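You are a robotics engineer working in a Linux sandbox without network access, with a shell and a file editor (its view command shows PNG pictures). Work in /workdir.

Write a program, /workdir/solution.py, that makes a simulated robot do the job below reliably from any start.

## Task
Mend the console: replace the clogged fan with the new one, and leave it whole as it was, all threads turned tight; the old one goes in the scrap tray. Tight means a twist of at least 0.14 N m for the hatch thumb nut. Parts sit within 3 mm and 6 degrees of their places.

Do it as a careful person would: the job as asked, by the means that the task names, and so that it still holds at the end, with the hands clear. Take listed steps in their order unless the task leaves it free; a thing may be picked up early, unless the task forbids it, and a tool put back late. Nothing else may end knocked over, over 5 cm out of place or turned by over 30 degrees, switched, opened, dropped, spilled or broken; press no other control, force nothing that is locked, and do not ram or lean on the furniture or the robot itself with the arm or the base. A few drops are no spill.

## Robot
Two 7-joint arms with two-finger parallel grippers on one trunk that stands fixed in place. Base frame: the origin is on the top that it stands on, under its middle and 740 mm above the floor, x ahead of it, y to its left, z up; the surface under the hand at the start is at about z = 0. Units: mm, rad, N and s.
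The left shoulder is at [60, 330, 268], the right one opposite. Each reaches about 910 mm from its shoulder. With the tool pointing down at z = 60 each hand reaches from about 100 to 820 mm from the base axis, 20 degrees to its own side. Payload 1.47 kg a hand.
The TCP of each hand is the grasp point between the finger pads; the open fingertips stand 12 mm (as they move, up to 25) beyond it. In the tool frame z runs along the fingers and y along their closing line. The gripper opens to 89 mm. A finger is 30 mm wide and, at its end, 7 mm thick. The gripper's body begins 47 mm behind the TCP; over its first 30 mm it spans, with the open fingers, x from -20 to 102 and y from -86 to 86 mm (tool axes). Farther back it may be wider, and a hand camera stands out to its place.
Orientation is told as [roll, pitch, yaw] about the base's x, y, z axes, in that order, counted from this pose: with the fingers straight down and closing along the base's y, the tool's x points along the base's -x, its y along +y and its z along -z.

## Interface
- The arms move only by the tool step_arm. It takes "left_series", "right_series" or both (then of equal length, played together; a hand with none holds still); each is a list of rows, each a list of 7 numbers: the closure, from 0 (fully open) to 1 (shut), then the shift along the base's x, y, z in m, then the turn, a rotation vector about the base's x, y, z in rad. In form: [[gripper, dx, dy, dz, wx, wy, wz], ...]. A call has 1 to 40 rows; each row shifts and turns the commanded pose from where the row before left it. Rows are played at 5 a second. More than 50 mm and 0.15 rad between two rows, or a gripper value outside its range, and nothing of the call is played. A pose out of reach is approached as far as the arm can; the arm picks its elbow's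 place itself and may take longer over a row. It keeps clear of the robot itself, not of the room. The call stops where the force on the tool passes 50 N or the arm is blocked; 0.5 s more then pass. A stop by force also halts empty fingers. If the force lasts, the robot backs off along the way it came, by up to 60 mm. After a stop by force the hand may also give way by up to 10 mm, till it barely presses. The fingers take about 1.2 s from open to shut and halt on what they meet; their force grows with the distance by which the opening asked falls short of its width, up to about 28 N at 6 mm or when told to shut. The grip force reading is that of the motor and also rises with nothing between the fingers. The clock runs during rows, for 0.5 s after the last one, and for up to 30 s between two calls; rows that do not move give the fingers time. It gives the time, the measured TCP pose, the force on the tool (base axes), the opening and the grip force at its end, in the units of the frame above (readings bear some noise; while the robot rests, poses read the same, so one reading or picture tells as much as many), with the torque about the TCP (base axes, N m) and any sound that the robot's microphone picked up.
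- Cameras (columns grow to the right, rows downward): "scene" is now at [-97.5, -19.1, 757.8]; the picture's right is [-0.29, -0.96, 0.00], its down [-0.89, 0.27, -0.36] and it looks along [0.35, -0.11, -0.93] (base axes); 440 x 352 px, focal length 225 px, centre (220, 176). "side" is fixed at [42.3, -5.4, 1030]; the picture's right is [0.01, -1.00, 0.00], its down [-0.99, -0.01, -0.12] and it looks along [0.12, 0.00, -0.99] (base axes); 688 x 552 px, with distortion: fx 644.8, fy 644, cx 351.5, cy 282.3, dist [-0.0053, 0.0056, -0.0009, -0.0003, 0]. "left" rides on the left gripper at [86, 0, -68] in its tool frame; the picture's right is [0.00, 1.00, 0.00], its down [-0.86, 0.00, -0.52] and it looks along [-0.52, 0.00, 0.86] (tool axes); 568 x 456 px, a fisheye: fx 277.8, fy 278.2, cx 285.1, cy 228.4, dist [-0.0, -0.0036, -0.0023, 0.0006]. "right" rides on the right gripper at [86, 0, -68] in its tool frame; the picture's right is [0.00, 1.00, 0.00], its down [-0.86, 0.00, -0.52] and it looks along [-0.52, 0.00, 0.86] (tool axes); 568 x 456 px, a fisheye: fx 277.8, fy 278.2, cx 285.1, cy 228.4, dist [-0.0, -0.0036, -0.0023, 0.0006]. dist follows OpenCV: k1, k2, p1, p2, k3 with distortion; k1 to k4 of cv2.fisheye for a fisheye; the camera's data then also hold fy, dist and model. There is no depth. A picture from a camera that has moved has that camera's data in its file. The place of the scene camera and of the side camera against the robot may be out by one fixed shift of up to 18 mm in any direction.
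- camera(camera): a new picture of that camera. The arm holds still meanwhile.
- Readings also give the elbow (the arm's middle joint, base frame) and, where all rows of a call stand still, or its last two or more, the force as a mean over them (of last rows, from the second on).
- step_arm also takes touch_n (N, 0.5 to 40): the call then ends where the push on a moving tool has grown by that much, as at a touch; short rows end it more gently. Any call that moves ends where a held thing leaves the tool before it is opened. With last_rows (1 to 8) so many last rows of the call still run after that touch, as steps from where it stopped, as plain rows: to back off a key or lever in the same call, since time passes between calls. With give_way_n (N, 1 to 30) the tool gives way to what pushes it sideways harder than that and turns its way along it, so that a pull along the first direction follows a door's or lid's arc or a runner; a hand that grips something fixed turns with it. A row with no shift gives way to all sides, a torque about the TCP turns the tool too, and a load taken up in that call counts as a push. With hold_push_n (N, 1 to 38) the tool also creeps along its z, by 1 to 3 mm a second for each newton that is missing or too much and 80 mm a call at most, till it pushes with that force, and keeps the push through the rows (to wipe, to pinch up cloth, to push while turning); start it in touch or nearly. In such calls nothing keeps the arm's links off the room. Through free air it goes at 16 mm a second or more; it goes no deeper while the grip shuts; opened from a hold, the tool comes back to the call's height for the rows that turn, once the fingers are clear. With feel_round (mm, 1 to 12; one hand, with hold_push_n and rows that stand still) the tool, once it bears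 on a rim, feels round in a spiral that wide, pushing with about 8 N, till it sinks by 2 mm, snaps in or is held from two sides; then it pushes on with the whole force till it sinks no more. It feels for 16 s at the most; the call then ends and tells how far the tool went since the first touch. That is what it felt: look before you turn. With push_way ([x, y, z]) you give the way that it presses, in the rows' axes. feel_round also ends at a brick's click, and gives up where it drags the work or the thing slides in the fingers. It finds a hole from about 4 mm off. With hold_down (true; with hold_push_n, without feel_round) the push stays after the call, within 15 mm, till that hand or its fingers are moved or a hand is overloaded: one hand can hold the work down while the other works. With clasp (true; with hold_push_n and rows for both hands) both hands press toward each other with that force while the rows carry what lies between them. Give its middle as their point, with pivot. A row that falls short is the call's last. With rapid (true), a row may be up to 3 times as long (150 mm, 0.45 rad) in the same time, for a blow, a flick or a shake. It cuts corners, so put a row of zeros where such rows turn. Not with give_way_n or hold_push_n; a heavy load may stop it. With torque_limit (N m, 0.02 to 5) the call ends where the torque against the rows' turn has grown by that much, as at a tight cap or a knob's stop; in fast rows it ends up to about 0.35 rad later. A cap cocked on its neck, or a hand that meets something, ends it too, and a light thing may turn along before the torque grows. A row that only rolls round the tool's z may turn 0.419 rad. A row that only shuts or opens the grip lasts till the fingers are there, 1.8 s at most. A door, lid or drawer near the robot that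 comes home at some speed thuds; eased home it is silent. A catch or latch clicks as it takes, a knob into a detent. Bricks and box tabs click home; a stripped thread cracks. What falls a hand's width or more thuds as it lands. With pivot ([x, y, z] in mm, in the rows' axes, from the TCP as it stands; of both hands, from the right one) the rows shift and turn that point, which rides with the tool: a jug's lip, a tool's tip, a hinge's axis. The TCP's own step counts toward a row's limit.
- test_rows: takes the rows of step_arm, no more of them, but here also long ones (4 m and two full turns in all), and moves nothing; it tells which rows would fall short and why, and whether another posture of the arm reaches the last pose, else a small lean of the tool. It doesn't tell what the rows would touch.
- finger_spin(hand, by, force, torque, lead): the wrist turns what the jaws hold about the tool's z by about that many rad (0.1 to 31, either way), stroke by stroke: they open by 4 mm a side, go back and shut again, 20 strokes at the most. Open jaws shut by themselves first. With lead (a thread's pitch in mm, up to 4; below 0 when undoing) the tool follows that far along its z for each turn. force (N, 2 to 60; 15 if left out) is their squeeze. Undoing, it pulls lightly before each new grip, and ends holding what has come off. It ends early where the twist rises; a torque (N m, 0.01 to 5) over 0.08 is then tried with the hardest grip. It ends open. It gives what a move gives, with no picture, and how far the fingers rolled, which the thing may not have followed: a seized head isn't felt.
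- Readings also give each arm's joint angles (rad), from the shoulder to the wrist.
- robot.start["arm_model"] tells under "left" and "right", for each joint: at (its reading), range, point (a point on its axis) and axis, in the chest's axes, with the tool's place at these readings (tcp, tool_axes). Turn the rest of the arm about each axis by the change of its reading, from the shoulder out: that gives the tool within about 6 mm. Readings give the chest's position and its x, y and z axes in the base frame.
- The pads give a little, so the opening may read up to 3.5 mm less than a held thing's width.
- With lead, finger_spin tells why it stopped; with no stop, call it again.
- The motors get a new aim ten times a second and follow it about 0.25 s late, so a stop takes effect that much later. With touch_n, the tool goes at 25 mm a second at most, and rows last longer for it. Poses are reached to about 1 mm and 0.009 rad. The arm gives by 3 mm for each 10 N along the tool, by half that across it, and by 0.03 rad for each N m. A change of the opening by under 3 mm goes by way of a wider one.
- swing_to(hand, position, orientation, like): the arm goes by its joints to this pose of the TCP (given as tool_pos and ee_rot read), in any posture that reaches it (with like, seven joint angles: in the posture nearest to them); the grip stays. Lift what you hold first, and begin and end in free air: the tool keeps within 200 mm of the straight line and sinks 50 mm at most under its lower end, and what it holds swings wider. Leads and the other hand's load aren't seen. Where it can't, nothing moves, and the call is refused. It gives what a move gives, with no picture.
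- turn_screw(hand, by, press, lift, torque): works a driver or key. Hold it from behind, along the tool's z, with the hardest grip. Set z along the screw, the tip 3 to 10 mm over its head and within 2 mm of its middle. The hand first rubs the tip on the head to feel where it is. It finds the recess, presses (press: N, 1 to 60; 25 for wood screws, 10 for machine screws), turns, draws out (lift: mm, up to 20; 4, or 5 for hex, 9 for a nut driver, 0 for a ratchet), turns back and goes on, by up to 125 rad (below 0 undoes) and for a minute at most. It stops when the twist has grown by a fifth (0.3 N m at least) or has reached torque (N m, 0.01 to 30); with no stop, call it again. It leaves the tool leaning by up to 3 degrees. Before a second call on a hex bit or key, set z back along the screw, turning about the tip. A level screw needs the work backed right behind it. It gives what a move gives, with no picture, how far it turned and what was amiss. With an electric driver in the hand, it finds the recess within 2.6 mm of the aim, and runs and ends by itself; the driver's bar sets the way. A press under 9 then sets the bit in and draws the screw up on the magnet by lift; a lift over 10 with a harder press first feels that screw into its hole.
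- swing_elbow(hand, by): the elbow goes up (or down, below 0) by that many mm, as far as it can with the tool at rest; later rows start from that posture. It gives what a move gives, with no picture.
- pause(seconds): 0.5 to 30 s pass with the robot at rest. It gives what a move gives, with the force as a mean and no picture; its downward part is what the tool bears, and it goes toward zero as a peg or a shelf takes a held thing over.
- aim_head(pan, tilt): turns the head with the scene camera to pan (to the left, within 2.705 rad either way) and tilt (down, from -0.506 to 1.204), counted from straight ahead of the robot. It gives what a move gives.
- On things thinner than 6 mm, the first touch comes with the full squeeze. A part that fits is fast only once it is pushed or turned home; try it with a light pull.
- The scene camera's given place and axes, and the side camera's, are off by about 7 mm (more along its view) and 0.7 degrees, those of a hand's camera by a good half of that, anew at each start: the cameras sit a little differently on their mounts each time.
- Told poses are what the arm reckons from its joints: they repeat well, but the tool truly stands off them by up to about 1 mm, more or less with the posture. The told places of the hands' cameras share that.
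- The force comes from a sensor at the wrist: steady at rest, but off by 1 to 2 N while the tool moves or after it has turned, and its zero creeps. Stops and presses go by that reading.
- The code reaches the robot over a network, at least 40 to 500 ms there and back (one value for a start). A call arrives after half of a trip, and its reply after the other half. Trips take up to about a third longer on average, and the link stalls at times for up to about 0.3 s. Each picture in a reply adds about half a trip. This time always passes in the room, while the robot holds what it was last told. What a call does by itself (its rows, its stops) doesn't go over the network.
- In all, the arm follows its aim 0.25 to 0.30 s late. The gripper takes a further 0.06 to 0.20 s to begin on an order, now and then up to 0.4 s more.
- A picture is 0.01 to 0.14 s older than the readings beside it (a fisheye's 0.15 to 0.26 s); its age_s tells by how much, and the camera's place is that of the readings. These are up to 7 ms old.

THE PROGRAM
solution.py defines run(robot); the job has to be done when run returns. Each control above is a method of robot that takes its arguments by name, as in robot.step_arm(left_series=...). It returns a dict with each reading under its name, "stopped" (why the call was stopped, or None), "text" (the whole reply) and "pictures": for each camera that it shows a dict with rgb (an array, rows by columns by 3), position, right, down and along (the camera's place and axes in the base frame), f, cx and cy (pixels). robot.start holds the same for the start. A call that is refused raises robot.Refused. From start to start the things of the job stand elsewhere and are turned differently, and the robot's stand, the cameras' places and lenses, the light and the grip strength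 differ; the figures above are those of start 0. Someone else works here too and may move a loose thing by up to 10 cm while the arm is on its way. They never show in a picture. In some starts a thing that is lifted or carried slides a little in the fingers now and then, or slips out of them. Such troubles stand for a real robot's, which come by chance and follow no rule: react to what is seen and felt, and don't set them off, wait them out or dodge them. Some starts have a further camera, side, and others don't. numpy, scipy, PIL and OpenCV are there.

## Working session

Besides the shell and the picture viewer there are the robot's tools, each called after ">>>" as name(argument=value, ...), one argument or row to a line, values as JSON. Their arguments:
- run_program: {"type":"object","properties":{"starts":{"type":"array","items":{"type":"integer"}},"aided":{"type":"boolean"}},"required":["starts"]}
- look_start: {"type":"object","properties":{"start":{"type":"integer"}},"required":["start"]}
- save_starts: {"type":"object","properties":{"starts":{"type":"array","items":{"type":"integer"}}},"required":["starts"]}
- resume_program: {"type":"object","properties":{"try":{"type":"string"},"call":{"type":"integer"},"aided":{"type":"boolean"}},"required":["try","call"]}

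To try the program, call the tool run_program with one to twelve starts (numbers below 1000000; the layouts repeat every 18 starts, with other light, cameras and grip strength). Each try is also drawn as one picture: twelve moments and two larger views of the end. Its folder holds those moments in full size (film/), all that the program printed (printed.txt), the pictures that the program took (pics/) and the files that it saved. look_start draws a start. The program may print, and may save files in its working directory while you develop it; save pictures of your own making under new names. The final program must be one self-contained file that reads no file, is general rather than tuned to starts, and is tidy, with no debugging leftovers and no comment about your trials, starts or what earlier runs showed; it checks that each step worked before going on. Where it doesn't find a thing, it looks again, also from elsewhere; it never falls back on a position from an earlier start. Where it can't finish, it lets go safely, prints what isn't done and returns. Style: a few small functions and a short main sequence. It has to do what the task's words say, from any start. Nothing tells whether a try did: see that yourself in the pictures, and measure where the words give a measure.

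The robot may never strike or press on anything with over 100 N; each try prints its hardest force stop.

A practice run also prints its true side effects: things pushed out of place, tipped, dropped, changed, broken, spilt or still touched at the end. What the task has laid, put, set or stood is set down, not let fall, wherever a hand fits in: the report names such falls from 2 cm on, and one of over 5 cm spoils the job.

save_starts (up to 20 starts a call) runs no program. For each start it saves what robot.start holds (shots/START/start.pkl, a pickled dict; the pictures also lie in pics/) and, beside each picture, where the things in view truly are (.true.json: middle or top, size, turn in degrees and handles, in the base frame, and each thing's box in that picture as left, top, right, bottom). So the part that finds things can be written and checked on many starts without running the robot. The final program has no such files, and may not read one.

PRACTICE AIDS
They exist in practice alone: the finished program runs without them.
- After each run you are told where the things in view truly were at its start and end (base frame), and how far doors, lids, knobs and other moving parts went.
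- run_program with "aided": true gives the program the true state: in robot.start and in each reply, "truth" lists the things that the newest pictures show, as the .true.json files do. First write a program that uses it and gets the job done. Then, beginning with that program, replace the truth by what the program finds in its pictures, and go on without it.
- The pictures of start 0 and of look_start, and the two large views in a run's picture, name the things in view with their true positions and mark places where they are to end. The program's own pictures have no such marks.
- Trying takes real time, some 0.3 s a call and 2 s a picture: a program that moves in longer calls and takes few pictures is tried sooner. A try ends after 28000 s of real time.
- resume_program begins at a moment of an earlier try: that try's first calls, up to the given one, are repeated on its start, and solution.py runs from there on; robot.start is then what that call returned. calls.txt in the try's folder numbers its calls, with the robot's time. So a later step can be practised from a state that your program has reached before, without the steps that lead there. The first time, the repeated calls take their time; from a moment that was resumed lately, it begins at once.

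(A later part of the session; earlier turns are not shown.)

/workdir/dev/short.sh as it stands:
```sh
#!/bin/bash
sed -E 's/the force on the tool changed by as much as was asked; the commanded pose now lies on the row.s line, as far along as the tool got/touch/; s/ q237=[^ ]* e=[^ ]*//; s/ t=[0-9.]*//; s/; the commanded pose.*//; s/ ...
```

```bash
cd /workdir/runs; grep -h -o 'out of reach, approached.*' 020_start*/log.txt | sed -E 's/row [0-9]+/row N/g; s/[0-9]+ mm/N mm/g; s/[0-9.]+ rad/N rad/g' | cut -c1-200 | sort | uniq -c | sort -rn | head -8; echo; grep -n -B14 -A6 "can't get at" 020_start33/log.txt | cut -c1-330 | head -60
```

```text
    343 out of reach, approached as far as the arm can: row N
    113 out of reach, approached as far as the arm can: row N (row N: the arm would meet the other arm; short by 0.N mm and N rad)
     65 out of reach, approached as far as the arm can: row N (row N: the arm would meet the other arm; short by 8.N mm and N rad)
     51 out of reach, approached as far as the arm can: row N (row N: the arm would meet the other arm; short by 5.N mm and N rad)
     44 out of reach, approached as far as the arm can: row N (row N: the arm would meet the other arm; short by 6.N mm and N rad)
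     38 out of reach, approached as far as the arm can: row N (row N: the arm would meet the other arm; short by 4.N mm and N rad)
     33 out of reach, approached as far as the arm can: row N (row N: the arm would meet the other arm; short by 7.N mm and N rad)
     31 out of reach, approached as far as the arm can: row N (row N: the arm is stretched; short by 17.N mm and N rad)

754-#494 test every row is in reach
755-   > first_workable [236.8 44.7 58.6] yaw 90.0 tilt 0.0 0.0s
756-   > plan_grasp [236.8 44.7 58.6] yaw 90.0 tilt 0.0 roll -0.55 0.0s
757-#495 l 5r c0.30 d=[0.6,-0.1,-15.7]  t=1183.9 p=[237.2,44.7,119.3] r=[0.002,-0.005,1.569] F=[-0.5,-0.1,0.4] T=[0.01,-0.09,0.01] w=61.9 q237=-0.3,-0.1,-0.5 e=51,358,564
758-#496 PIC 204
759-   > confirm clogged fan 0.86 moved [0.  0.2] TRUE [237.0, 45.0, 42.0] yaw -90.0 tilt 0 ERR 0.6
760-#497 l 3r c0.30 d=[-0.4,0.2,-30.7]  t=1185.8 p=[236.8,44.4,88.3] r=[0.004,0.004,1.569] F=[-0.2,-0.2,0.4] T=[0.04,-0.04,0.0] w=61.9 q237=-0.2,-0.1,-0.5 e=61,337,566
761-#498 l 9r c0.30 d=[0.0,0.5,-29.7] {'touch_n': 5} t=1188.5 p=[236.9,45.1,58.8] r=[-0.005,-0.005,1.569] F=[0.0,0.3,0.1] T=[-0.05,0.0,0.01] w=61.9 q237=-0.1,-0.1,-0.5 e=74,312,565
762-#499 l 1r c1.00 d=[0.0,0.0,0.0]  t=1190.6 p=[237.1,44.9,59.3] r=[-0.005,-0.003,1.569] F=[0.0,0.3,0.4] T=[-0.06,0.0,0.01] w=50.1 q237=-0.1,-0.1,-0.5 e=74,312,565
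763-#500 l 9r c1.00 d=[0.0,0.0,28.0] {'touch_n': 8} t=1193.2 p=[236.8,45.2,87.2] r=[-0.007,-0.003,1.569] F=[-0.2,-0.2,-0.5] T=[0.03,-0.03,-0.01] w=50.1 q237=-0.2,-0.1,-0.5 e=61,336,566
764-#501 test left hand would fall short: row 8, 9 (row 8: the arm would meet the other arm; short by 25.0 mm and 0.14 rad; another posture of the arm reaches the l
765-#502 test left hand would fall short: row 6, 7, 8, 9, 10 (row 6: the arm would meet the other arm; short by 8.0 mm and 0.0 rad; another posture of the arm reach
766-#503 test left hand would fall short: row 8, 9 (row 8: the arm would meet the other arm; short by 10.0 mm and 0.052 rad; another posture of the arm reaches the 
767-   > first_workable None 0.0s
768:PRINT Trying again: the hand can't get at the place of the clogged fan.
769-#504 l 13r c1.00 d=[0.0,0.0,47.8] {'touch_n': 8} t=1197.6 p=[236.6,45.1,134.7] r=[-0.007,-0.003,1.569] F=[-0.1,0.2,0.0] T=[-0.02,-0.01,0.0] w=50.1 q237=-0.3,-0.1,-0.5 e=43,368,563
770-#505 test every row is in reach
771-   > first_workable [292.1 399.5 31.3] yaw 89.9 tilt 0.0 1.5s
772-#506 l 16r c1.00 d=[55.5,354.4,-83.4]  t=1203.5 p=[292.2,399.1,50.4] r=[0.002,-0.002,1.569] F=[0.0,-0.1,0.0] T=[0.01,0.01,0.01] w=50.1 q237=-0.6,-1.0,-1.3 e=-46,430,527
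773-#507 l swing_elbow {'by': 200} t=1205.0 p=[292.3,399.1,50.5] r=[0.002,-0.002,1.569] F=[0.3,0.1,0.0] T=[-0.02,0.05,0.0] w=50.1 q237=-0.4,-0.5,-1.6 e=-23,363,552 | left hand out of reach, approached as far as the arm can: row 1
774-#508 l 11r c1.00 d=[-0.2,0.4,-27.2] {'touch_n': 4} t=1207.8 p=[292.3,399.2,31.5] r=[0.002,-0.002,1.569] F=[-0.8,-0.2,0.7] T=[0.03,-0.04,0.02] w=50.1 q237=-0.3,-0.5,-1.6 e=9,363,560 | stopped in row 10 (left hand): the force on the tool changed by as much as was asked; the commanded pose now lies on the row's line, as far alo
--
835-#548 test every row is in reach
836-   > first_workable [292.7 398.9 30.4] yaw 179.8 tilt 0.0 0.0s
837-   > plan_grasp [292.7 398.9 30.4] yaw 179.8 tilt 0.0 roll -0.29 0.0s
838-#549 l 9r c0.30 d=[-3.0,1.3,-44.8]  t=1268.7 p=[292.7,398.8,90.7] r=[-0.002,0.0,3.136] F=[-0.3,-0.4,-0.1] T=[0.06,-0.05,0.01] w=61.9 q237=-0.6,0.0,-0.3 e=-55,293,540
839-#550 PIC 221
840-   > confirm clogged fan 0.91 moved [-0.1 -0.1] TRUE [293.0, 399.0, 14.0] yaw -90.0 tilt 0 ERR 0.8
841-#551 l 3r c0.30 d=[-0.2,0.0,-30.3]  t=1270.6 p=[292.7,399.4,60.5] r=[-0.002,0.0,3.136] F=[-0.1,-0.5,0.0] T=[0.08,-0.01,0.0] w=61.9 q237=-0.5,0.0,-0.3 e=-20,304,554
842-#552 l 9r c0.30 d=[-0.2,-0.6,-30.1] {'touch_n': 5} t=1273.3 p=[292.6,397.8,30.0] r=[-0.002,0.0,3.136] F=[0.0,0.4,0.2] T=[-0.05,0.0,0.0] w=61.9 q237=-0.3,0.0,-0.3 e=25,318,563
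843-#553 l 1r c1.00 d=[0.0,0.0,0.0]  t=1275.5 p=[292.5,398.2,30.1] r=[0.002,0.0,3.14] F=[-0.2,0.1,0.2] T=[0.02,-0.03,0.0] w=50.1 q237=-0.3,0.0,-0.3 e=25,319,563
844-#554 l 9r c1.00 d=[0.0,0.0,28.0] {'touch_n': 8} t=1278.1 p=[292.5,398.0,57.8] r=[0.003,0.0,3.14] F=[0.1,0.0,-0.3] T=[0.0,0.0,0.0] w=50.1 q237=-0.5,0.0,-0.3 e=-17,306,555
845-#555 test left hand would fall short: row 13, 14 (row 13: the arm would meet the other arm; short by 18.0 mm and 0.087 rad; another posture of the arm reaches t
846-#556 test left hand would fall short: row 10, 11, 12, 13, 14 (row 10: the arm would meet the other arm; short by 7.0 mm and 0.017 rad; another posture of the ar
847-#557 test left hand would fall short: row 10, 11 (row 10: the arm would meet the other arm; short by 10.0 mm and 0.0 rad; another posture of the arm reaches the
848-   > first_workable None 0.0s
849:PRINT Trying again: the hand can't get at the place of the clogged fan.
850-#558 l 21r c1.00 d=[0.0,0.0,77.2] {'touch_n': 8} t=1284.1 p=[292.9,398.4,134.6] r=[0.002,0.0,3.14] F=[0.2,0.1,-0.2] T=[0.0,0.03,-0.01] w=50.1 q237=-0.7,0.0,-0.3 e=-87,280,522
851-#559 test every row is in reach
852-   > first_workable [292.0 399.4 30.3] yaw 179.9 tilt 0.0 0.0s
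853-#560 l 7r c1.00 d=[-0.9,1.0,-84.3]  t=1286.6 p=[291.8,398.9,50.9] r=[0.003,0.0,3.14] F=[0.1,0.2,0.3] T=[-0.02,0.02,0.0] w=50.1 q237=-0.4,0.0,-0.3 e=-7,307,557
854-#561 l 12r c1.00 d=[0.2,0.5,-28.6] {'touch_n': 4} t=1289.5 p=[291.7,399.4,30.2] r=[0.002,0.0,3.14] F=[-0.5,-0.4,0.6] T=[0.05,-0.04,0.01] w=50.1 q237=-0.3,0.0,-0.3 e=25,317,563 | stopped in row 11 (left hand): the force on the tool changed by as much as was asked; the commanded pose now lies on the row's line, as far along as
855-#562 l 1r c0.30 d=[0.0,0.0,0.0]  t=1290.9 p=[291.7,399.4,30.2] r=[0.002,0.0,3.14] F=[-0.2,-0.1,-0.3] T=[0.03,-0.03,0.01] w=61.9 q237=-0.3,0.0,-0.3 e=25,317,563
--
890-#584 test every row is in reach
891-   > first_workable [291.7 399.2 30.4] yaw 179.7 tilt 0.0 0.0s
892-   > plan_grasp [291.7 399.2 30.4] yaw 179.7 tilt 0.0 roll -0.30 0.0s
893-#585 l 9r c0.30 d=[-3.8,1.4,-44.4]  t=1324.4 p=[292.0,399.5,90.9] r=[-0.003,0.003,3.14] F=[-0.2,-0.4,-0.4] T=[0.07,-0.03,0.0] w=61.9 q237=-0.6,-0.3,-0.1 e=-69,337,536
894-#586 PIC 230
895-   > confirm clogged fan 0.90 moved [-0.1 -0. ] TRUE [292.0, 399.0, 14.0] yaw -90.0 tilt 0 ERR 0.8
896-#587 l 3r c0.30 d=[-0.4,-0.3,-30.5]  t=1326.3 p=[291.5,399.3,60.4] r=[0.005,-0.002,3.14] F=[-0.2,-0.2,-0.1] T=[0.04,-0.04,0.0] w=61.9 q237=-0.5,-0.3,-0.1 e=-32,342,551
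897-#588 l 9r c0.30 d=[0.1,-0.1,-30.0] {'touch_n': 5} t=1329.0 p=[291.8,398.9,30.3] r=[-0.002,-0.003,3.14] F=[0.0,0.0,0.1] T=[0.0,0.01,-0.01] w=61.9 q237=-0.3,-0.3,-0.1 e=16,345,562
898-#589 l 1r c1.00 d=[0.0,0.0,0.0]  t=1331.1 p=[291.8,398.9,30.5] r=[-0.002,-0.002,3.14] F=[-0.1,0.0,0.5] T=[-0.01,0.0,-0.01] w=50.1 q237=-0.3,-0.3,-0.1 e=16,345,562
899-#590 l 9r c1.00 d=[0.0,0.0,28.0] {'touch_n': 8} t=1333.8 p=[291.6,398.4,58.2] r=[-0.003,-0.002,3.14] F=[0.0,0.4,-0.2] T=[-0.05,-0.01,-0.01] w=50.1 q237=-0.5,-0.3,-0.1 e=-28,341,552
900-#591 test left hand would fall short: row 13, 14 (row 13: the arm would meet the other arm; short by 17.0 mm and 0.087 rad; another posture of the arm reaches t
901-#592 test left hand would fall short: row 10, 11, 12, 13, 14 (row 10: the arm would meet the other arm; short by 9.0 mm and 0.017 rad; another posture of the ar
902-#593 test left hand would fall short: row 10, 11 (row 10: the arm would meet the other arm; short by 10.0 mm and 0.0 rad; another posture of the arm reaches the
903-   > first_workable None 0.0s
904:PRINT Trying again: the hand can't get at the place of the clogged fan.
905-#594 l 21r c1.00 d=[0.0,0.0,76.8] {'touch_n': 8} t=1339.7 p=[291.8,398.5,135.3] r=[-0.003,-0.002,3.14] F=[0.2,-0.4,-0.1] T=[0.06,0.03,0.0] w=50.1 q237=-0.7,-0.3,-0.1 e=-103,334,517
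```

```bash
cd /workdir/runs; ../dev/short.sh 020_start28/log.txt | awk '/=== STEP put_in_place new/{f=1} f' | grep -v -E '^#[0-9]+ PIC|test every row|swing_elbow|> merge|first_workable|scrap tray' | sed -E 's/ T=\[[^]]*\]//; s/ 0\.[0-9]s$//' | cut -c1-215 | awk '/=== STEP put_in_place (air|dust)/{skip=1} /=== STEP put_in_place (hatch)/{skip=0} !skip' | sed -n 1,125p
```

```text
=== STEP put_in_place new fan t 740.3
#231 l 14r c0.30 d=[27.5,270.4,-0.1]  p=[237.1,45.0,135.2] r=[0.0,0.002,2.732] F=[-0.1,-1.4,-0.1] w=62.0
   > sight console 0.85 [236.9 45.5 6.1] yaw 0.2 tilt 0.1
#233 l 12r c0.30 d=[-0.2,0.5,-0.2]  p=[236.8,46.2,134.8] r=[0.0,0.004,1.525] F=[0.1,-0.2,0.1] w=62.0
   > sight console 0.70 [237.1 45.8 6.1] yaw 0.1 tilt 0.0
   > locate console [237.0 45.6 6.2] yaw 0.2 tilt 0.0 TRUE -
#235 l 16r c0.30 d=[53.7,199.1,0.2]  p=[291.4,244.9,135.0] r=[-0.007,-0.004,-2.962] F=[0.1,-1.4,0.1] w=62.0
   > sight new fan 0.99 [261.5 239.7 6.1] yaw -7.1 tilt 0.3
#237 l 12r c0.30 d=[-14.6,-30.2,0.0]  p=[276.0,215.0,134.5] r=[0.004,0.0,2.124] F=[0.2,-0.8,0.0] w=62.0
   > sight new fan 0.98 [261.8 239.4 6.8] yaw -6.8 tilt 0.4
   > locate new fan [261.7 239.7 5.9] yaw -7.0 tilt 0.0 TRUE [262.0, 239.0, 14.0] yaw -97.0 tilt 0 ERR 1.0
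   > is_home new fan False [25.4 194.0 -28.2] yaw -7.2 tilt 0.0
   > plan_grasp [261.7 239.7 30.5] yaw 173.0 tilt 0.0 roll 0.30
#241 l 13r c0.30 d=[-14.4,24.7,-44.2]  p=[261.4,239.8,90.5] r=[0.002,0.003,3.021] F=[0.1,-1.5,0.1] w=62.0
   > confirm new fan 0.99 moved [ 0.1 -0. ] TRUE [262.0, 239.0, 14.0] yaw -97.0 tilt 0 ERR 1.0
#243 l 3r c0.30 d=[0.4,-0.1,-30.0]  p=[261.8,239.9,60.7] r=[0.002,0.002,3.019] F=[-0.1,-1.1,0.0] w=62.0
#244 l 9r c0.30 d=[-0.0,-0.2,-30.2] {'touch_n': 5} p=[262.6,239.9,30.7] r=[-0.003,-0.003,3.019] F=[0.2,-0.1,0.1] w=62.0
#245 l 1r c1.00 d=[0.0,0.0,0.0]  p=[262.7,239.8,30.8] r=[-0.003,-0.003,3.019] F=[-0.1,0.0,0.4] w=50.0
#246 l 8r c1.00 d=[0.0,0.0,28.0] {'touch_n': 8} p=[262.1,239.0,58.9] r=[-0.003,-0.003,3.019] F=[0.1,0.0,-0.2] w=50.0
#248 l 13r c1.00 d=[-24.2,-193.4,43.1]  p=[237.8,46.2,101.3] r=[-0.002,-0.004,-3.136] F=[0.0,0.0,-0.2] w=50.0
   > best_of 0.83
   > measure_hold [0.3 0.0 -24.0] yaw -179.9 tilt 0.0 TRUE [237.0, 46.0, 84.0] yaw -90.0 tilt 0 ERR 1.0
   > confirm console 0.90 moved [0.1 0. ] TRUE -
   > line_up [237.1 45.6 34.1] yaw 0.2 tilt 0.0
#250 l 19r c1.00 d=[-0.4,-0.6,-45.2] {'touch_n': 4} p=[237.6,45.9,59.0] r=[0.003,0.0,-3.138] F=[0.4,0.9,1.2] w=50.0 | stopped in row 19: touch
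#251 l 5r c1.00 d=[0.0,0.0,0.0] {'hold_push_n': 8} p=[237.7,45.0,59.0] r=[-0.004,0.003,-3.14] F=[-0.9,2.0,6.1] w=50.0
#252 l 1r c0.30 d=[0.0,0.0,0.0]  p=[237.5,45.0,58.9] r=[-0.004,0.003,-3.14] F=[-0.2,-0.1,-0.2] w=62.0
#253 l 6r c0.30 d=[0.0,0.0,76.1]  p=[237.2,45.4,132.6] r=[0.004,0.009,-3.14] F=[0.0,0.0,-0.4] w=62.0
#255 l 6r c0.30 d=[0.0,0.1,2.5]  p=[237.5,45.4,135.0] r=[-0.003,0.002,2.73] F=[0.1,0.1,-0.2] w=62.0
   > sight new fan 0.80 [236.8 45.7 33.8] yaw 0.4 tilt 1.6
#257 l 12r c0.30 d=[-0.7,0.3,0.0]  p=[237.0,45.4,135.3] r=[-0.004,-0.003,1.527] F=[0.3,1.1,-0.2] w=62.0
   > sight new fan 0.89 [237.1 45.4 34.1] yaw 0.4 tilt 0.8
   > locate new fan [237.0 45.5 34.1] yaw 0.4 tilt 0.0 TRUE [237.0, 45.0, 42.0] yaw -90.0 tilt 0 ERR 0.7
   > confirm console 0.83 moved [0.3 0.1] TRUE -
   > is_home new fan True [-0.5 -0.2 -0.0] yaw 0.3 tilt 0.1
=== STEP put_in_place hatch t 878.2
#312 l 12r c0.30 d=[-1.2,-0.5,-10.9]  p=[237.1,45.2,134.9] r=[0.003,-0.003,2.721] F=[-0.2,-1.1,0.0] w=62.0
   > sight console 0.81 [237.2 45.6 6.1] yaw 0.2 tilt 0.1
#314 l 12r c0.30 d=[0.1,0.4,0.1]  p=[237.6,45.4,134.9] r=[0.004,0.0,1.529] F=[-0.2,0.1,0.0] w=62.0
   > sight console 0.79 [237.0 45.5 6.1] yaw 0.3 tilt 0.1
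   > locate console [237.1 45.6 6.1] yaw 0.2 tilt 0.0 TRUE -
#316 l 20r c0.30 d=[60.4,342.9,0.1]  p=[297.2,389.1,134.6] r=[-0.005,-0.002,-2.323] F=[-0.2,-0.7,-0.2] w=62.0
   > sight hatch 0.88 [291.5 380.1 6.0] yaw 90.1 tilt 0.1
#318 l 12r c0.30 d=[3.4,-12.7,0.4]  p=[300.9,376.3,134.5] r=[-0.002,0.002,2.754] F=[-0.2,-1.1,0.0] w=62.0
   > sight hatch 0.92 [291.6 380.6 5.9] yaw 90.0 tilt 0.3
   > locate hatch [291.6 380.3 5.9] yaw 90.1 tilt 0.0 TRUE [292.0, 380.0, 16.0] yaw -90.0 tilt 0 ERR 0.8
   > is_home hatch False [334.5 -55.9 -68.2] yaw -0.2 tilt 0.0
   > plan_grasp [291.6 380.3 35.4] yaw -89.9 tilt 0.0 roll 1.36
#321 l 19r c0.55 d=[-9.3,4.0,-39.1]  p=[291.1,380.2,95.3] r=[0.0,0.0,-1.569] F=[-0.2,-0.2,0.0] w=40.0
   > confirm hatch 0.87 moved [ 0.1 -0.3] TRUE [292.0, 380.0, 16.0] yaw -90.0 tilt 0 ERR 0.8
#323 l 3r c0.55 d=[0.6,-0.1,-29.8]  p=[291.6,380.3,65.4] r=[0.0,0.0,-1.569] F=[-0.3,0.2,0.0] w=40.0
#324 l 9r c0.55 d=[0.1,-0.2,-29.9] {'touch_n': 5} p=[291.7,379.9,34.9] r=[0.0,0.0,-1.569] F=[-0.1,-0.3,-0.1] w=40.0
#325 l 1r c1.00 d=[0.0,0.0,0.0]  p=[291.7,379.9,35.0] r=[0.0,0.0,-1.569] F=[0.1,-0.2,0.1] w=28.0
#326 l 9r c1.00 d=[0.0,0.0,28.0] {'touch_n': 8} p=[291.6,379.2,63.3] r=[0.002,0.002,-1.569] F=[-0.1,0.2,-1.0] w=28.0
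#328 l 15r c1.00 d=[-54.5,-333.8,70.8]  p=[237.2,45.6,134.1] r=[0.002,0.0,-1.567] F=[0.1,-0.2,-1.2] w=28.0
   > best_of 0.93
   > measure_hold [-0.3 0.0 -29.0] yaw 180.0 tilt 0.0 TRUE [237.0, 46.0, 114.0] yaw -90.0 tilt 0 ERR 0.6
   > confirm console 0.67 moved [ 2.9 -0. ] TRUE -
   > line_up [240.1 45.6 74.1] yaw 90.3 tilt 0.0
#331 l 15r c1.00 d=[2.6,-0.6,-32.9] {'touch_n': 4} p=[240.2,44.2,117.0] r=[0.002,0.0,-1.567] F=[-0.4,0.3,0.1] w=28.0 | stopped in row 10: touch
#332 l 5r c1.00 d=[0.0,0.0,0.0] {'hold_push_n': 8, 'feel_round': 3} p=[237.2,44.9,103.2] r=[0.002,0.0,-1.566] F=[-0.5,-0.4,0.7] w=28.0 | the left tool went since the first touch: [-2.7, 0.4, -14.0] / stopped in row 
#333 l 1r c0.55 d=[0.0,0.0,0.0]  p=[237.1,44.9,103.1] r=[0.002,0.0,-1.566] F=[-0.2,-0.2,0.0] w=40.0
#334 l 5r c0.55 d=[0.0,0.0,31.9]  p=[237.7,44.5,135.4] r=[0.002,0.0,-1.566] F=[-0.2,0.0,0.0] w=40.0
#335 l 17r c0.55 d=[2.4,1.1,23.7]  p=[240.5,46.3,159.1] r=[0.002,-0.002,2.739] F=[0.0,-1.2,0.0] w=40.0
   > sight hatch 0.90 [237.5 45.5 74.1] yaw 90.4 tilt 0.1
#337 l 12r c0.55 d=[-3.0,-0.8,-0.0]  p=[237.5,45.2,158.9] r=[0.002,0.0,1.527] F=[0.1,0.0,0.0] w=40.0
   > sight hatch 0.97 [237.4 45.4 74.0] yaw 90.4 tilt 0.1
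   > locate hatch [237.4 45.5 74.1] yaw 90.4 tilt 0.0 TRUE [237.0, 45.0, 84.0] yaw -90.0 tilt 0 ERR 0.7
   > confirm console 0.62 moved [-3.1  2. ] TRUE -
   > is_home hatch True [-2.0 -0.5 0.0] yaw 0.1 tilt 0.0
=== STEP put_in_place thumb nut t 930.7
#339 l 12r c0.55 d=[-0.1,0.3,0.2]  p=[237.7,45.1,159.6] r=[-0.002,-0.002,2.728] F=[-0.2,-0.9,0.0] w=40.0
   > sight hatch 0.90 [237.5 45.2 74.2] yaw 90.4 tilt 0.1
#341 l 12r c0.55 d=[-0.2,0.1,-0.4]  p=[237.8,45.2,159.2] r=[-0.003,0.005,1.531] F=[-0.2,-0.1,-0.1] w=40.0
   > sight hatch 0.97 [237.6 45.3 74.0] yaw 90.3 tilt 0.1
   > locate hatch [237.5 45.2 74.1] yaw 90.4 tilt 0.0 TRUE [237.0, 45.0, 84.0] yaw -90.0 tilt 0 ERR 0.7
#343 l 12r c0.55 d=[54.5,-124.1,-0.2]  p=[291.7,-79.1,159.0] r=[-0.002,-0.002,2.685] F=[-0.4,-1.0,-0.2] w=40.0
   > sight thumb nut 0.93 [292.3 -78.8 73.9] yaw 28.5 tilt 0.0
#345 l 12r c0.55 d=[0.6,0.3,-0.1]  p=[292.1,-79.1,158.9] r=[0.0,0.0,1.49] F=[-0.1,0.2,0.0] w=40.0
   > sight thumb nut 0.93 [292.5 -79.0 73.8] yaw 26.4 tilt 0.0
   > locate thumb nut [292.4 -78.9 74.0] yaw 28.7 tilt 0.0 TRUE [292.0, -80.0, 83.0] yaw 29.0 tilt 0 ERR 1.3
   > is_home thumb nut False [-199.5 -54.0 -3.0] yaw -61.7 tilt 0.0
   > plan_grasp [292.4 -78.9 100.5] yaw 28.7 tilt 0.0 roll -1.59
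#348 l 10r c0.62 d=[0.3,0.2,1.6]  p=[292.6,-78.5,160.9] r=[-0.002,0.002,0.503] F=[-0.2,1.5,0.0] w=34.0
   > confirm thumb nut 0.89 moved [-0.1  0. ] TRUE [292.0, -80.0, 83.0] yaw 29.0 tilt 0 ERR 1.3
#350 l 3r c0.62 d=[-0.4,-0.4,-30.4]  p=[292.7,-78.6,129.8] r=[0.003,0.002,0.503] F=[-0.3,1.6,0.0] w=34.0
#351 l 9r c0.62 d=[-0.5,-0.3,-29.3] {'touch_n': 5} p=[291.9,-79.5,100.5] r=[0.004,-0.002,0.499] F=[-0.2,0.1,0.1] w=34.0
#352 l 1r c1.00 d=[0.0,0.0,0.0]  p=[292.0,-79.5,100.7] r=[0.004,-0.002,0.499] F=[0.0,0.0,0.2] w=22.0
#353 l 8r c1.00 d=[0.0,0.0,28.0] {'touch_n': 8} p=[291.8,-79.2,128.8] r=[0.004,-0.002,0.499] F=[-0.1,0.0,-0.5] w=22.0
#355 l 27r c1.00 d=[-54.4,199.7,3.0]  p=[239.0,120.3,132.8] r=[0.0,0.0,-2.611] F=[-0.2,-2.9,-0.2] w=22.0
   > best_of 0.69
   > measure_hold [0.5 0.0 -26.6] yaw -0.0 tilt 0.0 TRUE [238.0, 120.0, 114.0] yaw -149.0 tilt 1 ERR 0.9
   > confirm hatch 0.90 moved [ 0.3 -0.2] TRUE [237.0, 45.0, 84.0] yaw -90.0 tilt 0 ERR 0.7
   > line_up [237.3 120.1 77.1] yaw -149.6 tilt 0.0
#357 l 11r c1.00 d=[-1.4,0.0,-24.5] {'touch_n': 4} p=[237.3,121.0,108.4] r=[0.0,-0.002,-2.611] F=[0.1,0.8,0.1] w=22.0 | stopped in row 11: touch
#358 l 5r c1.00 d=[0.0,0.0,0.0] {'hold_push_n': 8} p=[237.3,120.9,108.3] r=[-0.002,0.0,-2.613] F=[-1.9,2.7,5.6] w=22.0
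#359 l finger_spin {'by': 31, 'lead': 1, 'torque': 0.3, 'force': 28} p=[236.6,121.0,105.7] r=[0.009,-0.002,-1.218] F=[0.1,5.7,-0.7] w=32.8 | fingers rolled: 20.595 / strokes: 7
#360 l finger_spin {'by': 31, 'lead': 1, 'torque': 0.3, 'force': 28} p=[236.7,121.0,103.4] r=[0.0,-0.01,-1.227] F=[0.1,5.7,-0.3] w=32.8 | fingers rolled: 15.708 / strokes: 6
#361 l finger_spin {'by': 31, 'lead': 1, 'torque': 0.3, 'force': 28} p=[237.4,120.3,102.1] r=[0.0,0.007,2.684] F=[0.3,0.1,-0.2] w=33.5 | fingers rolled: 5.184 / strokes: 6 / stopped: the twist at the wrist rose to t
#362 l finger_spin {'by': 31, 'lead': 1, 'torque': 0.3, 'force': 28} p=[236.7,120.4,103.2] r=[-0.001,-0.009,0.833] F=[0.6,2.1,-0.3] w=32.5 | fingers rolled: 14.451 / strokes: 7
#363 l finger_spin {'by': 31, 'lead': 1, 'torque': 0.3, 'force': 28} p=[236.7,120.8,102.9] r=[0.0,-0.009,0.782] F=[0.5,2.3,-0.1] w=32.5 | fingers rolled: 0.017 / strokes: 2 / stopped: the twist at the wrist rose to 
#364 l finger_spin {'by': 31, 'lead': 1, 'torque': 0.3, 'force': 28} p=[236.7,120.9,102.1] r=[0.0,0.0,1.019] F=[0.4,2.1,-0.3] w=32.5 | fingers rolled: 11.676 / strokes: 9 / stopped: the twist at the wrist rose to th
#365 l 1r c0.62 d=[0.0,0.0,0.0]  p=[236.7,121.0,102.0] r=[0.0,0.0,1.019] F=[0.7,2.1,-0.2] w=34.5
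#366 l 5r c0.62 d=[0.0,0.0,33.0]  p=[236.8,121.0,135.1] r=[0.0,0.0,1.019] F=[0.5,2.0,-0.1] w=34.5
#367 l 16r c0.62 d=[0.5,-0.9,27.0]  p=[237.4,119.7,161.5] r=[0.0,0.0,2.874] F=[0.5,0.1,-0.3] w=34.5
   > sight thumb nut 0.84 [238.3 120.1 79.4] yaw -149.5 tilt 0.0
#369 l 12r c0.62 d=[0.9,0.4,2.9]  p=[237.8,118.8,164.5] r=[0.0,0.002,1.677] F=[0.3,1.4,-0.2] w=34.5
   > sight thumb nut 0.85 [237.0 117.5 81.4] yaw -148.5 tilt 0.0
   > locate thumb nut [236.8 120.6 77.1] yaw -148.7 tilt 0.0 TRUE [237.0, 120.0, 85.0] yaw 76.0 tilt 0 ERR 0.9
   > confirm hatch 0.98 moved [-0.4  0.3] TRUE [237.0, 45.0, 83.0] yaw -90.0 tilt 0 ERR 1.0
   > is_home thumb nut True [0.2 0.1 0.1] yaw 120.9 tilt 0.0
=== STEP put_in_place thumb nut t 1308.0
#371 l 11r c0.62 d=[-0.3,-73.4,-5.5]  p=[238.1,46.4,158.7] r=[0.0,0.004,2.726] F=[0.4,0.3,-0.4] w=34.5
   > sight hatch 0.89 [237.5 45.4 74.2] yaw 90.4 tilt 0.2
#373 l 12r c0.62 d=[-0.6,-1.0,0.5]  p=[236.6,45.8,158.6] r=[0.0,-0.005,1.532] F=[0.5,1.1,0.0] w=34.5
   > sight hatch 0.96 [237.3 45.6 74.0] yaw 90.4 tilt 0.1
   > locate hatch [237.4 45.5 74.1] yaw 90.4 tilt 0.0 TRUE [237.0, 45.0, 83.0] yaw -90.0 tilt 0 ERR 0.9
#375 l 11r c0.62 d=[5.7,-124.8,0.4]  p=[242.7,-79.3,158.3] r=[-0.005,-0.003,2.591] F=[0.8,0.4,-0.4] w=34.5
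   > sight thumb nut 0.97 [242.2 -79.6 74.0] yaw 63.0 tilt 0.0
#377 l 12r c0.62 d=[-0.5,-0.3,0.7]  p=[242.8,-79.1,158.8] r=[0.007,0.005,1.386] F=[0.5,1.5,-0.4] w=34.5
   > sight thumb nut 0.97 [242.1 -79.6 73.8] yaw 66.0 tilt 0.0
   > locate thumb nut [242.1 -79.5 74.0] yaw 63.0 tilt 0.0 TRUE [242.0, -80.0, 83.0] yaw 58.0 tilt 0 ERR 0.7
   > is_home thumb nut False [-50.0 -3.9 -3.0] yaw -27.3 tilt 0.0
   > plan_grasp [242.1 -79.5 100.5] yaw 33.0 tilt 0.0 roll -1.41
#380 l 9r c0.62 d=[-0.7,-0.4,1.7]  p=[242.0,-79.3,160.8] r=[0.002,-0.002,0.579] F=[0.1,2.8,-0.4] w=34.5
```

```bash
cd /workdir/runs; for s in 27 28 29; do echo == $s; grep -E "finger_spin \{'by': 31|hold_push_n|confirm console|confirm hatch|is_home (hatch|thumb)|heard" 020_start$s/log.txt | sed -E "s/ q237=[^ ]* e=[^ ]*//; s/\{'by.*28\}//; s/ r=\[[^]]*\]//; s/the force on the tool changed.*as far along as the tool got/touch/" | cut -c1-230; done
```

```text
== 27
   > confirm hatch 0.97 moved [-0.2  0.3] TRUE [287.0, -5.0, 84.0] yaw -90.0 tilt 0 ERR 0.5
#162 l 9r c1.00 d=[0.0,0.0,28.0] {'touch_n': 8} t=650.0 p=[286.1,-5.1,100.5] F=[-0.2,-0.2,-0.3] T=[0.04,-0.02,0.0] w=57.4 | heard: pop
#357 l 5r c1.00 d=[0.0,0.0,0.0] {'hold_push_n': 8} t=1010.2 p=[258.4,-274.2,34.0] F=[-0.3,0.1,8.0] T=[0.13,0.13,-0.02] w=49.9
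   > confirm console 0.90 moved [ 0.  -0.2] TRUE -
#635 l 5r c1.00 d=[0.0,0.0,0.0] {'hold_push_n': 8} t=1497.3 p=[286.9,-5.5,59.2] F=[-0.9,1.5,6.8] T=[0.05,-0.12,0.01] w=49.9
   > confirm console 0.77 moved [-0.3 -0. ] TRUE -
   > confirm console 0.98 moved [0.4 0.2] TRUE -
#661 l 5r c1.00 d=[0.0,0.0,0.0] {'hold_push_n': 8} t=1539.9 p=[286.9,-5.5,76.8] F=[-1.6,2.0,5.9] T=[0.23,0.11,-0.01] w=56.7 | heard: snap
   > confirm console 0.80 moved [-0.3 -0.1] TRUE -
   > confirm console 0.85 moved [-0.1  0.1] TRUE -
#689 l 5r c1.00 d=[0.0,0.0,0.0] {'hold_push_n': 8} t=1585.0 p=[286.6,-5.8,89.9] F=[-0.7,1.5,6.4] T=[0.04,-0.04,-0.01] w=49.9
   > confirm console 0.79 moved [-0.2  0.2] TRUE -
   > is_home hatch False [195.1 -45.1 -68.5] yaw 90.3 tilt 0.0 0.0s
   > confirm hatch 0.90 moved [ 0. -0.] TRUE [332.0, 190.0, 16.0] yaw 0.0 tilt 0 ERR 0.9
   > confirm console 0.82 moved [-0.   0.2] TRUE -
#715 l 5r c1.00 d=[0.0,0.0,0.0] {'hold_push_n': 8} t=1630.3 p=[287.6,-6.7,115.2] F=[-1.2,1.4,6.5] T=[0.04,0.22,-0.17] w=27.9
   > confirm console 0.80 moved [-0.1  1.6] TRUE -
   > is_home hatch True [-2.0 -0.5 0.0] yaw -0.1 tilt 0.1 0.0s
   > is_home thumb nut False [-210.1 -53.2 -3.3] yaw -91.9 tilt 0.0 0.0s
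   > confirm hatch 0.90 moved [-0.3 -0. ] TRUE [287.0, -6.0, 84.0] yaw -90.0 tilt 0 ERR 0.6
#742 l 5r c1.00 d=[0.0,0.0,0.0] {'hold_push_n': 8} t=1678.0 p=[287.0,69.9,107.9] F=[-2.8,2.6,7.4] T=[0.06,0.02,0.01] w=22.0
#743 l finger_spin  t=1742.4 p=[286.9,70.1,105.3] F=[-0.6,0.4,-0.6] T=[-0.05,-0.12,-0.02] w=32.9 | fingers rolled: 19.897 / strokes: 7
#744 l finger_spin  t=1803.7 p=[287.5,69.7,102.8] F=[-0.5,0.3,-0.1] T=[-0.03,-0.11,-0.02] w=32.5 | fingers rolled: 15.708 / strokes: 6
#745 l finger_spin  t=1848.7 p=[287.0,69.5,102.1] F=[0.0,0.3,-0.2] T=[-0.04,-0.01,-0.01] w=32.5 | fingers rolled: 4.573 / strokes: 6 / stopped: it turns too hard, or the strokes slip, at about 0.28 N m
#746 l finger_spin  t=1867.6 p=[286.8,69.5,102.1] F=[-0.1,0.5,-0.3] T=[-0.08,-0.03,-0.01] w=33.2 | fingers rolled: 1.152 / strokes: 2 / stopped: the twist at the wrist rose to the torque asked for
#747 l finger_spin  t=1879.9 p=[286.5,69.6,102.2] F=[-0.2,0.4,-0.2] T=[-0.05,-0.05,-0.01] w=32.5 | fingers rolled: 0.017 / strokes: 2 / stopped: the twist at the wrist rose to the torque asked for
   > confirm hatch 0.98 moved [-0.5  0. ] TRUE [287.0, -6.0, 83.0] yaw -90.0 tilt 0 ERR 0.8
   > is_home thumb nut True [0.6 -0.2 0.1] yaw 80.7 tilt 0.1 0.0s
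   > is_home thumb nut False [-49.2 -3.9 -3.2] yaw -25.2 tilt 0.0 0.0s
   > confirm hatch 0.90 moved [-0.  -0.3] TRUE [287.0, -6.0, 83.0] yaw -90.0 tilt 0 ERR 0.9
#775 l 5r c1.00 d=[0.0,0.0,0.0] {'hold_push_n': 8, 'feel_round': 3} t=1939.3 p=[286.2,-79.6,107.3] F=[0.0,0.3,0.6] T=[0.03,0.0,0.0] w=21.1 | the left tool went since the first touch: [-0.5, 0.5, -0.8] / stopped in row 5 (left hand
#776 l finger_spin  t=2004.3 p=[286.2,-79.6,103.7] F=[-0.7,0.1,-0.2] T=[0.0,-0.14,-0.01] w=31.9 | fingers rolled: 20.071 / strokes: 7
#777 l finger_spin  t=2066.7 p=[286.3,-79.7,102.5] F=[-0.8,0.2,0.0] T=[-0.02,-0.16,-0.02] w=32.5 | fingers rolled: 16.232 / strokes: 6
#778 l finger_spin  t=2114.2 p=[286.7,-79.8,102.8] F=[-0.1,0.2,0.6] T=[-0.04,0.0,0.0] w=32.9 | fingers rolled: 4.224 / strokes: 6 / stopped: the twist at the wrist rose to the torque asked for
#779 l finger_spin  t=2127.4 p=[286.9,-80.0,102.7] F=[0.0,-0.1,0.5] T=[0.01,0.01,0.01] w=33.2 | fingers rolled: 0.017 / strokes: 2 / stopped: the twist at the wrist rose to the torque asked for
   > confirm hatch 0.96 moved [-0.2  0.3] TRUE [286.0, -5.0, 83.0] yaw -90.0 tilt 0 ERR 1.3
   > is_home thumb nut True [1.3 -0.4 0.1] yaw 149.8 tilt 0.1 0.0s
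== 28
   > confirm hatch 0.97 moved [ 0.3 -0. ] TRUE [237.0, 45.0, 84.0] yaw -90.0 tilt 0 ERR 0.9
#134 l 1r c1.00 d=[0.0,0.0,0.0]  t=589.2 p=[237.5,45.7,73.1] F=[0.0,-0.4,0.2] T=[0.01,0.07,-0.03] w=57.2 | heard: pop
#224 l 5r c1.00 d=[0.0,0.0,0.0] {'hold_push_n': 8} t=730.6 p=[209.3,-226.6,34.8] F=[0.0,1.3,6.7] T=[0.22,0.12,-0.02] w=50.0
   > confirm console 0.90 moved [0.1 0. ] TRUE -
#251 l 5r c1.00 d=[0.0,0.0,0.0] {'hold_push_n': 8} t=778.5 p=[237.7,45.0,59.0] F=[-0.9,2.0,6.1] T=[0.18,0.17,-0.02] w=50.0
   > confirm console 0.83 moved [0.3 0.1] TRUE -
   > confirm console 0.97 moved [-0.  -0.2] TRUE -
#277 l 13r c1.00 d=[-0.0,0.6,-30.0] {'touch_n': 4} t=820.1 p=[237.0,46.1,73.0] F=[1.0,-0.6,-2.4] T=[-0.06,0.09,-0.01] w=56.8 | heard: snap / stopped in row 13 (left hand): touch
#278 l 5r c1.00 d=[0.0,0.0,0.0] {'hold_push_n': 8} t=821.8 p=[237.1,46.1,73.0] F=[-1.4,2.7,5.7] T=[0.02,0.18,0.01] w=56.8
   > confirm console 0.75 moved [-0.   0.1] TRUE -
   > confirm console 0.79 moved [-0.   0.1] TRUE -
#305 l 5r c1.00 d=[0.0,0.0,0.0] {'hold_push_n': 8} t=868.3 p=[237.6,45.2,89.5] F=[-1.0,1.5,6.7] T=[0.07,0.03,0.0] w=50.0
   > confirm console 0.83 moved [ 0.1 -0.4] TRUE -
   > is_home hatch False [334.5 -55.9 -68.2] yaw -0.2 tilt 0.0 0.0s
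   > confirm hatch 0.87 moved [ 0.1 -0.3] TRUE [292.0, 380.0, 16.0] yaw -90.0 tilt 0 ERR 0.8
   > confirm console 0.67 moved [ 2.9 -0. ] TRUE -
#332 l 5r c1.00 d=[0.0,0.0,0.0] {'hold_push_n': 8, 'feel_round': 3} t=920.2 p=[237.2,44.9,103.2] F=[-0.5,-0.4,0.7] T=[-0.08,-0.12,-0.06] w=28.0 | the left tool went since the first touch: [-2.7, 0.4, -14.0] / stopped in row 5 (lef
   > confirm console 0.62 moved [-3.1  2. ] TRUE -
   > is_home hatch True [-2.0 -0.5 0.0] yaw 0.1 tilt 0.0 0.0s
   > is_home thumb nut False [-199.5 -54.0 -3.0] yaw -61.7 tilt 0.0 0.0s
   > confirm hatch 0.90 moved [ 0.3 -0.2] TRUE [237.0, 45.0, 84.0] yaw -90.0 tilt 0 ERR 0.7
#358 l 5r c1.00 d=[0.0,0.0,0.0] {'hold_push_n': 8} t=966.9 p=[237.3,120.9,108.3] F=[-1.9,2.7,5.6] T=[0.07,0.05,0.02] w=22.0
#359 l finger_spin  t=1032.3 p=[236.6,121.0,105.7] F=[0.1,5.7,-0.7] T=[-0.79,-0.08,-0.1] w=32.8 | fingers rolled: 20.595 / strokes: 7
#360 l finger_spin  t=1094.3 p=[236.7,121.0,103.4] F=[0.1,5.7,-0.3] T=[-0.81,-0.08,-0.1] w=32.8 | fingers rolled: 15.708 / strokes: 6
#361 l finger_spin  t=1147.1 p=[237.4,120.3,102.1] F=[0.3,0.1,-0.2] T=[-0.02,0.06,-0.01] w=33.5 | fingers rolled: 5.184 / strokes: 6 / stopped: the twist at the wrist rose to the torque asked for
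#362 l finger_spin  t=1214.2 p=[236.7,120.4,103.2] F=[0.6,2.1,-0.3] T=[-0.3,0.05,-0.06] w=32.5 | fingers rolled: 14.451 / strokes: 7
#363 l finger_spin  t=1226.7 p=[236.7,120.8,102.9] F=[0.5,2.3,-0.1] T=[-0.32,0.04,-0.05] w=32.5 | fingers rolled: 0.017 / strokes: 2 / stopped: the twist at the wrist rose to the torque asked for
#364 l finger_spin  t=1297.4 p=[236.7,120.9,102.1] F=[0.4,2.1,-0.3] T=[-0.28,0.04,-0.03] w=32.5 | fingers rolled: 11.676 / strokes: 9 / stopped: the twist at the wrist rose to the torque asked for
   > confirm hatch 0.98 moved [-0.4  0.3] TRUE [237.0, 45.0, 83.0] yaw -90.0 tilt 0 ERR 1.0
   > is_home thumb nut True [0.2 0.1 0.1] yaw 120.9 tilt 0.0 0.0s
   > is_home thumb nut False [-50.0 -3.9 -3.0] yaw -27.3 tilt 0.0 0.0s
   > confirm hatch 0.90 moved [-0.3 -0. ] TRUE [237.0, 45.0, 83.0] yaw -90.0 tilt 0 ERR 0.9
#390 l 5r c1.00 d=[0.0,0.0,0.0] {'hold_push_n': 8, 'feel_round': 3} t=1354.0 p=[235.6,-29.2,107.5] F=[0.1,0.3,0.1] T=[0.11,0.08,0.01] w=21.2 | the left tool went since the first touch: [-1.4, 0.5, -0.8] / stopped in row 5 (left ha
#391 l finger_spin  t=1420.6 p=[236.1,-29.1,105.3] F=[-0.1,5.0,0.1] T=[-0.7,-0.1,-0.09] w=32.5 | fingers rolled: 20.071 / strokes: 7
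#392 l finger_spin  t=1482.5 p=[236.2,-28.4,104.0] F=[0.0,4.8,0.0] T=[-0.67,-0.08,-0.07] w=32.5 | fingers rolled: 15.708 / strokes: 6
#393 l finger_spin  t=1507.2 p=[235.8,-28.7,102.9] F=[0.1,2.0,0.1] T=[-0.29,-0.03,-0.03] w=32.5 | fingers rolled: 2.199 / strokes: 3 / stopped: the twist at the wrist rose to the torque asked for
#394 l finger_spin  t=1560.4 p=[236.5,-28.1,102.4] F=[0.1,0.5,0.4] T=[-0.07,-0.01,0.0] w=32.5 | fingers rolled: 5.794 / strokes: 7 / stopped: the twist at the wrist rose to the torque asked for
   > confirm hatch 0.97 moved [-0.3  0.4] TRUE [236.0, 46.0, 83.0] yaw -90.0 tilt 0 ERR 1.4
   > is_home thumb nut True [0.0 0.5 0.0] yaw 151.1 tilt 0.1 0.0s
== 29
   > confirm hatch 0.97 moved [ 0.1 -0.1] TRUE [237.0, 45.0, 84.0] yaw -90.0 tilt 0 ERR 1.8
#217 l 9r c1.00 d=[0.0,0.0,28.0] {'touch_n': 8} t=746.1 p=[236.0,46.4,100.1] F=[0.0,-0.1,-0.2] T=[0.02,0.01,0.01] w=56.8 | heard: pop
#651 l 5r c1.00 d=[0.0,0.0,0.0] {'hold_push_n': 8, 'feel_round': 3} t=1372.8 p=[208.5,-228.3,37.4] F=[1.3,0.3,8.2] T=[0.18,0.07,0.0] w=49.9 | the left tool went since the first touch: [-0.2, -3.2, 0.0]
   > confirm console 0.92 moved [-0.2  0.4] TRUE -
#703 l 5r c1.00 d=[0.0,0.0,0.0] {'hold_push_n': 8} t=1459.2 p=[237.1,46.2,58.8] F=[-2.0,2.1,8.3] T=[0.15,-0.08,0.03] w=49.9
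   > confirm console 0.79 moved [ 0.3 -0.1] TRUE -
   > confirm console 0.68 moved [-0.2 -0.3] TRUE -
#729 l 13r c1.00 d=[-0.2,-0.8,-30.3] {'touch_n': 4} t=1502.3 p=[236.2,45.9,73.1] F=[0.7,-2.3,-3.4] T=[0.2,-0.02,-0.04] w=56.8 | heard: snap / stopped in row 13 (left hand): touch
#730 l 5r c1.00 d=[0.0,0.0,0.0] {'hold_push_n': 8} t=1504.0 p=[236.3,45.9,73.1] F=[-2.2,2.7,7.5] T=[0.24,0.03,0.01] w=56.8
   > confirm console 0.81 moved [0.2 0.2] TRUE -
   > confirm console 0.79 moved [-0.1 -0.1] TRUE -
#756 l 5r c1.00 d=[0.0,0.0,0.0] {'hold_push_n': 8} t=1547.0 p=[236.5,45.0,90.0] F=[-4.4,1.7,5.8] T=[-0.03,0.14,0.23] w=49.9
   > confirm console 0.78 moved [0. 0.] TRUE -
   > is_home hatch False [206.3 -65.0 -68.2] yaw 0.1 tilt 0.0 0.0s
   > confirm hatch 0.87 moved [ 0.  -0.3] TRUE [303.0, 251.0, 16.0] yaw -90.0 tilt 0 ERR 1.9
   > confirm console 0.53 moved [0.7 0. ] TRUE -
#783 l 5r c1.00 d=[0.0,0.0,0.0] {'hold_push_n': 8} t=1593.7 p=[237.3,47.1,103.1] F=[-4.2,1.2,5.6] T=[0.07,0.05,0.26] w=28.0
   > confirm console 0.67 moved [-0.2  1.7] TRUE -
   > is_home hatch True [-1.9 -0.8 0.0] yaw -0.0 tilt 0.1 0.0s
   > is_home thumb nut False [-200.1 -43.7 -3.4] yaw -56.3 tilt 0.0 0.0s
   > confirm hatch 0.91 moved [-0.6  0.4] TRUE [238.0, 45.0, 84.0] yaw -90.0 tilt 0 ERR 1.2
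#810 l 5r c1.00 d=[0.0,0.0,0.0] {'hold_push_n': 8, 'feel_round': 3} t=1650.1 p=[236.2,120.8,107.4] F=[0.3,0.4,0.5] T=[0.0,-0.05,0.0] w=21.1 | the left tool went since the first touch: [-0.4, -0.5, -0.3] / stopped in row 5 (left ha
#811 l finger_spin  t=1716.2 p=[236.8,120.9,107.0] F=[-1.5,-4.7,7.3] T=[0.67,-0.25,0.01] w=32.3 | fingers rolled: 20.595 / strokes: 7
#812 l finger_spin  t=1778.3 p=[236.7,121.2,105.2] F=[-1.5,-4.9,7.4] T=[0.7,-0.24,0.0] w=32.3 | fingers rolled: 15.708 / strokes: 6
#813 l finger_spin  t=1805.2 p=[236.6,121.4,104.4] F=[-1.3,-3.5,5.1] T=[0.5,-0.2,0.01] w=32.3 | fingers rolled: 2.775 / strokes: 3 / stopped: the twist at the wrist rose to the torque asked for
#814 l finger_spin  t=1882.3 p=[237.0,121.8,102.0] F=[-0.8,-1.3,1.6] T=[0.18,-0.13,-0.01] w=32.3 | fingers rolled: 11.013 / strokes: 9 / stopped: the twist at the wrist rose to the torque asked for
   > confirm hatch 0.98 moved [0.5 0. ] TRUE [238.0, 45.0, 83.0] yaw -90.0 tilt 0 ERR 1.8
   > is_home thumb nut True [0.4 0.9 0.0] yaw 117.3 tilt 0.0 0.0s
   > is_home thumb nut False [-49.4 5.4 -3.3] yaw -35.5 tilt 0.0 0.0s
   > confirm hatch 0.89 moved [-0.1 -0.1] TRUE [238.0, 45.0, 83.0] yaw -90.0 tilt 0 ERR 1.8
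#840 l 5r c1.00 d=[0.0,0.0,0.0] {'hold_push_n': 8} t=1929.0 p=[236.3,-28.7,107.8] F=[-4.4,3.4,7.1] T=[0.06,0.1,-0.01] w=21.6
#841 l finger_spin  t=1994.4 p=[236.5,-29.0,105.5] F=[-1.0,-3.9,5.9] T=[0.55,-0.2,-0.01] w=33.3 | fingers rolled: 19.897 / strokes: 7
#842 l finger_spin  t=2055.8 p=[237.3,-29.4,102.5] F=[-0.9,-3.8,6.1] T=[0.53,-0.18,-0.01] w=32.3 | fingers rolled: 15.708 / strokes: 6
#843 l finger_spin  t=2104.6 p=[236.9,-29.0,101.3] F=[0.3,0.0,-0.1] T=[-0.01,0.03,0.0] w=32.3 | fingers rolled: 4.224 / strokes: 6 / stopped: the twist at the wrist rose to the torque asked for
#844 l finger_spin  t=2132.9 p=[236.7,-28.9,101.1] F=[0.1,0.0,0.3] T=[0.01,0.0,0.0] w=32.3 | fingers rolled: 4.398 / strokes: 4 / stopped: the twist at the wrist rose to the torque asked for
   > confirm hatch 0.86 moved [ 0.3 -0.2] TRUE [238.0, 45.0, 83.0] yaw -90.0 tilt 0 ERR 1.7
   > is_home thumb nut True [0.2 0.3 0.1] yaw 152.6 tilt 0.1 0.0s
```

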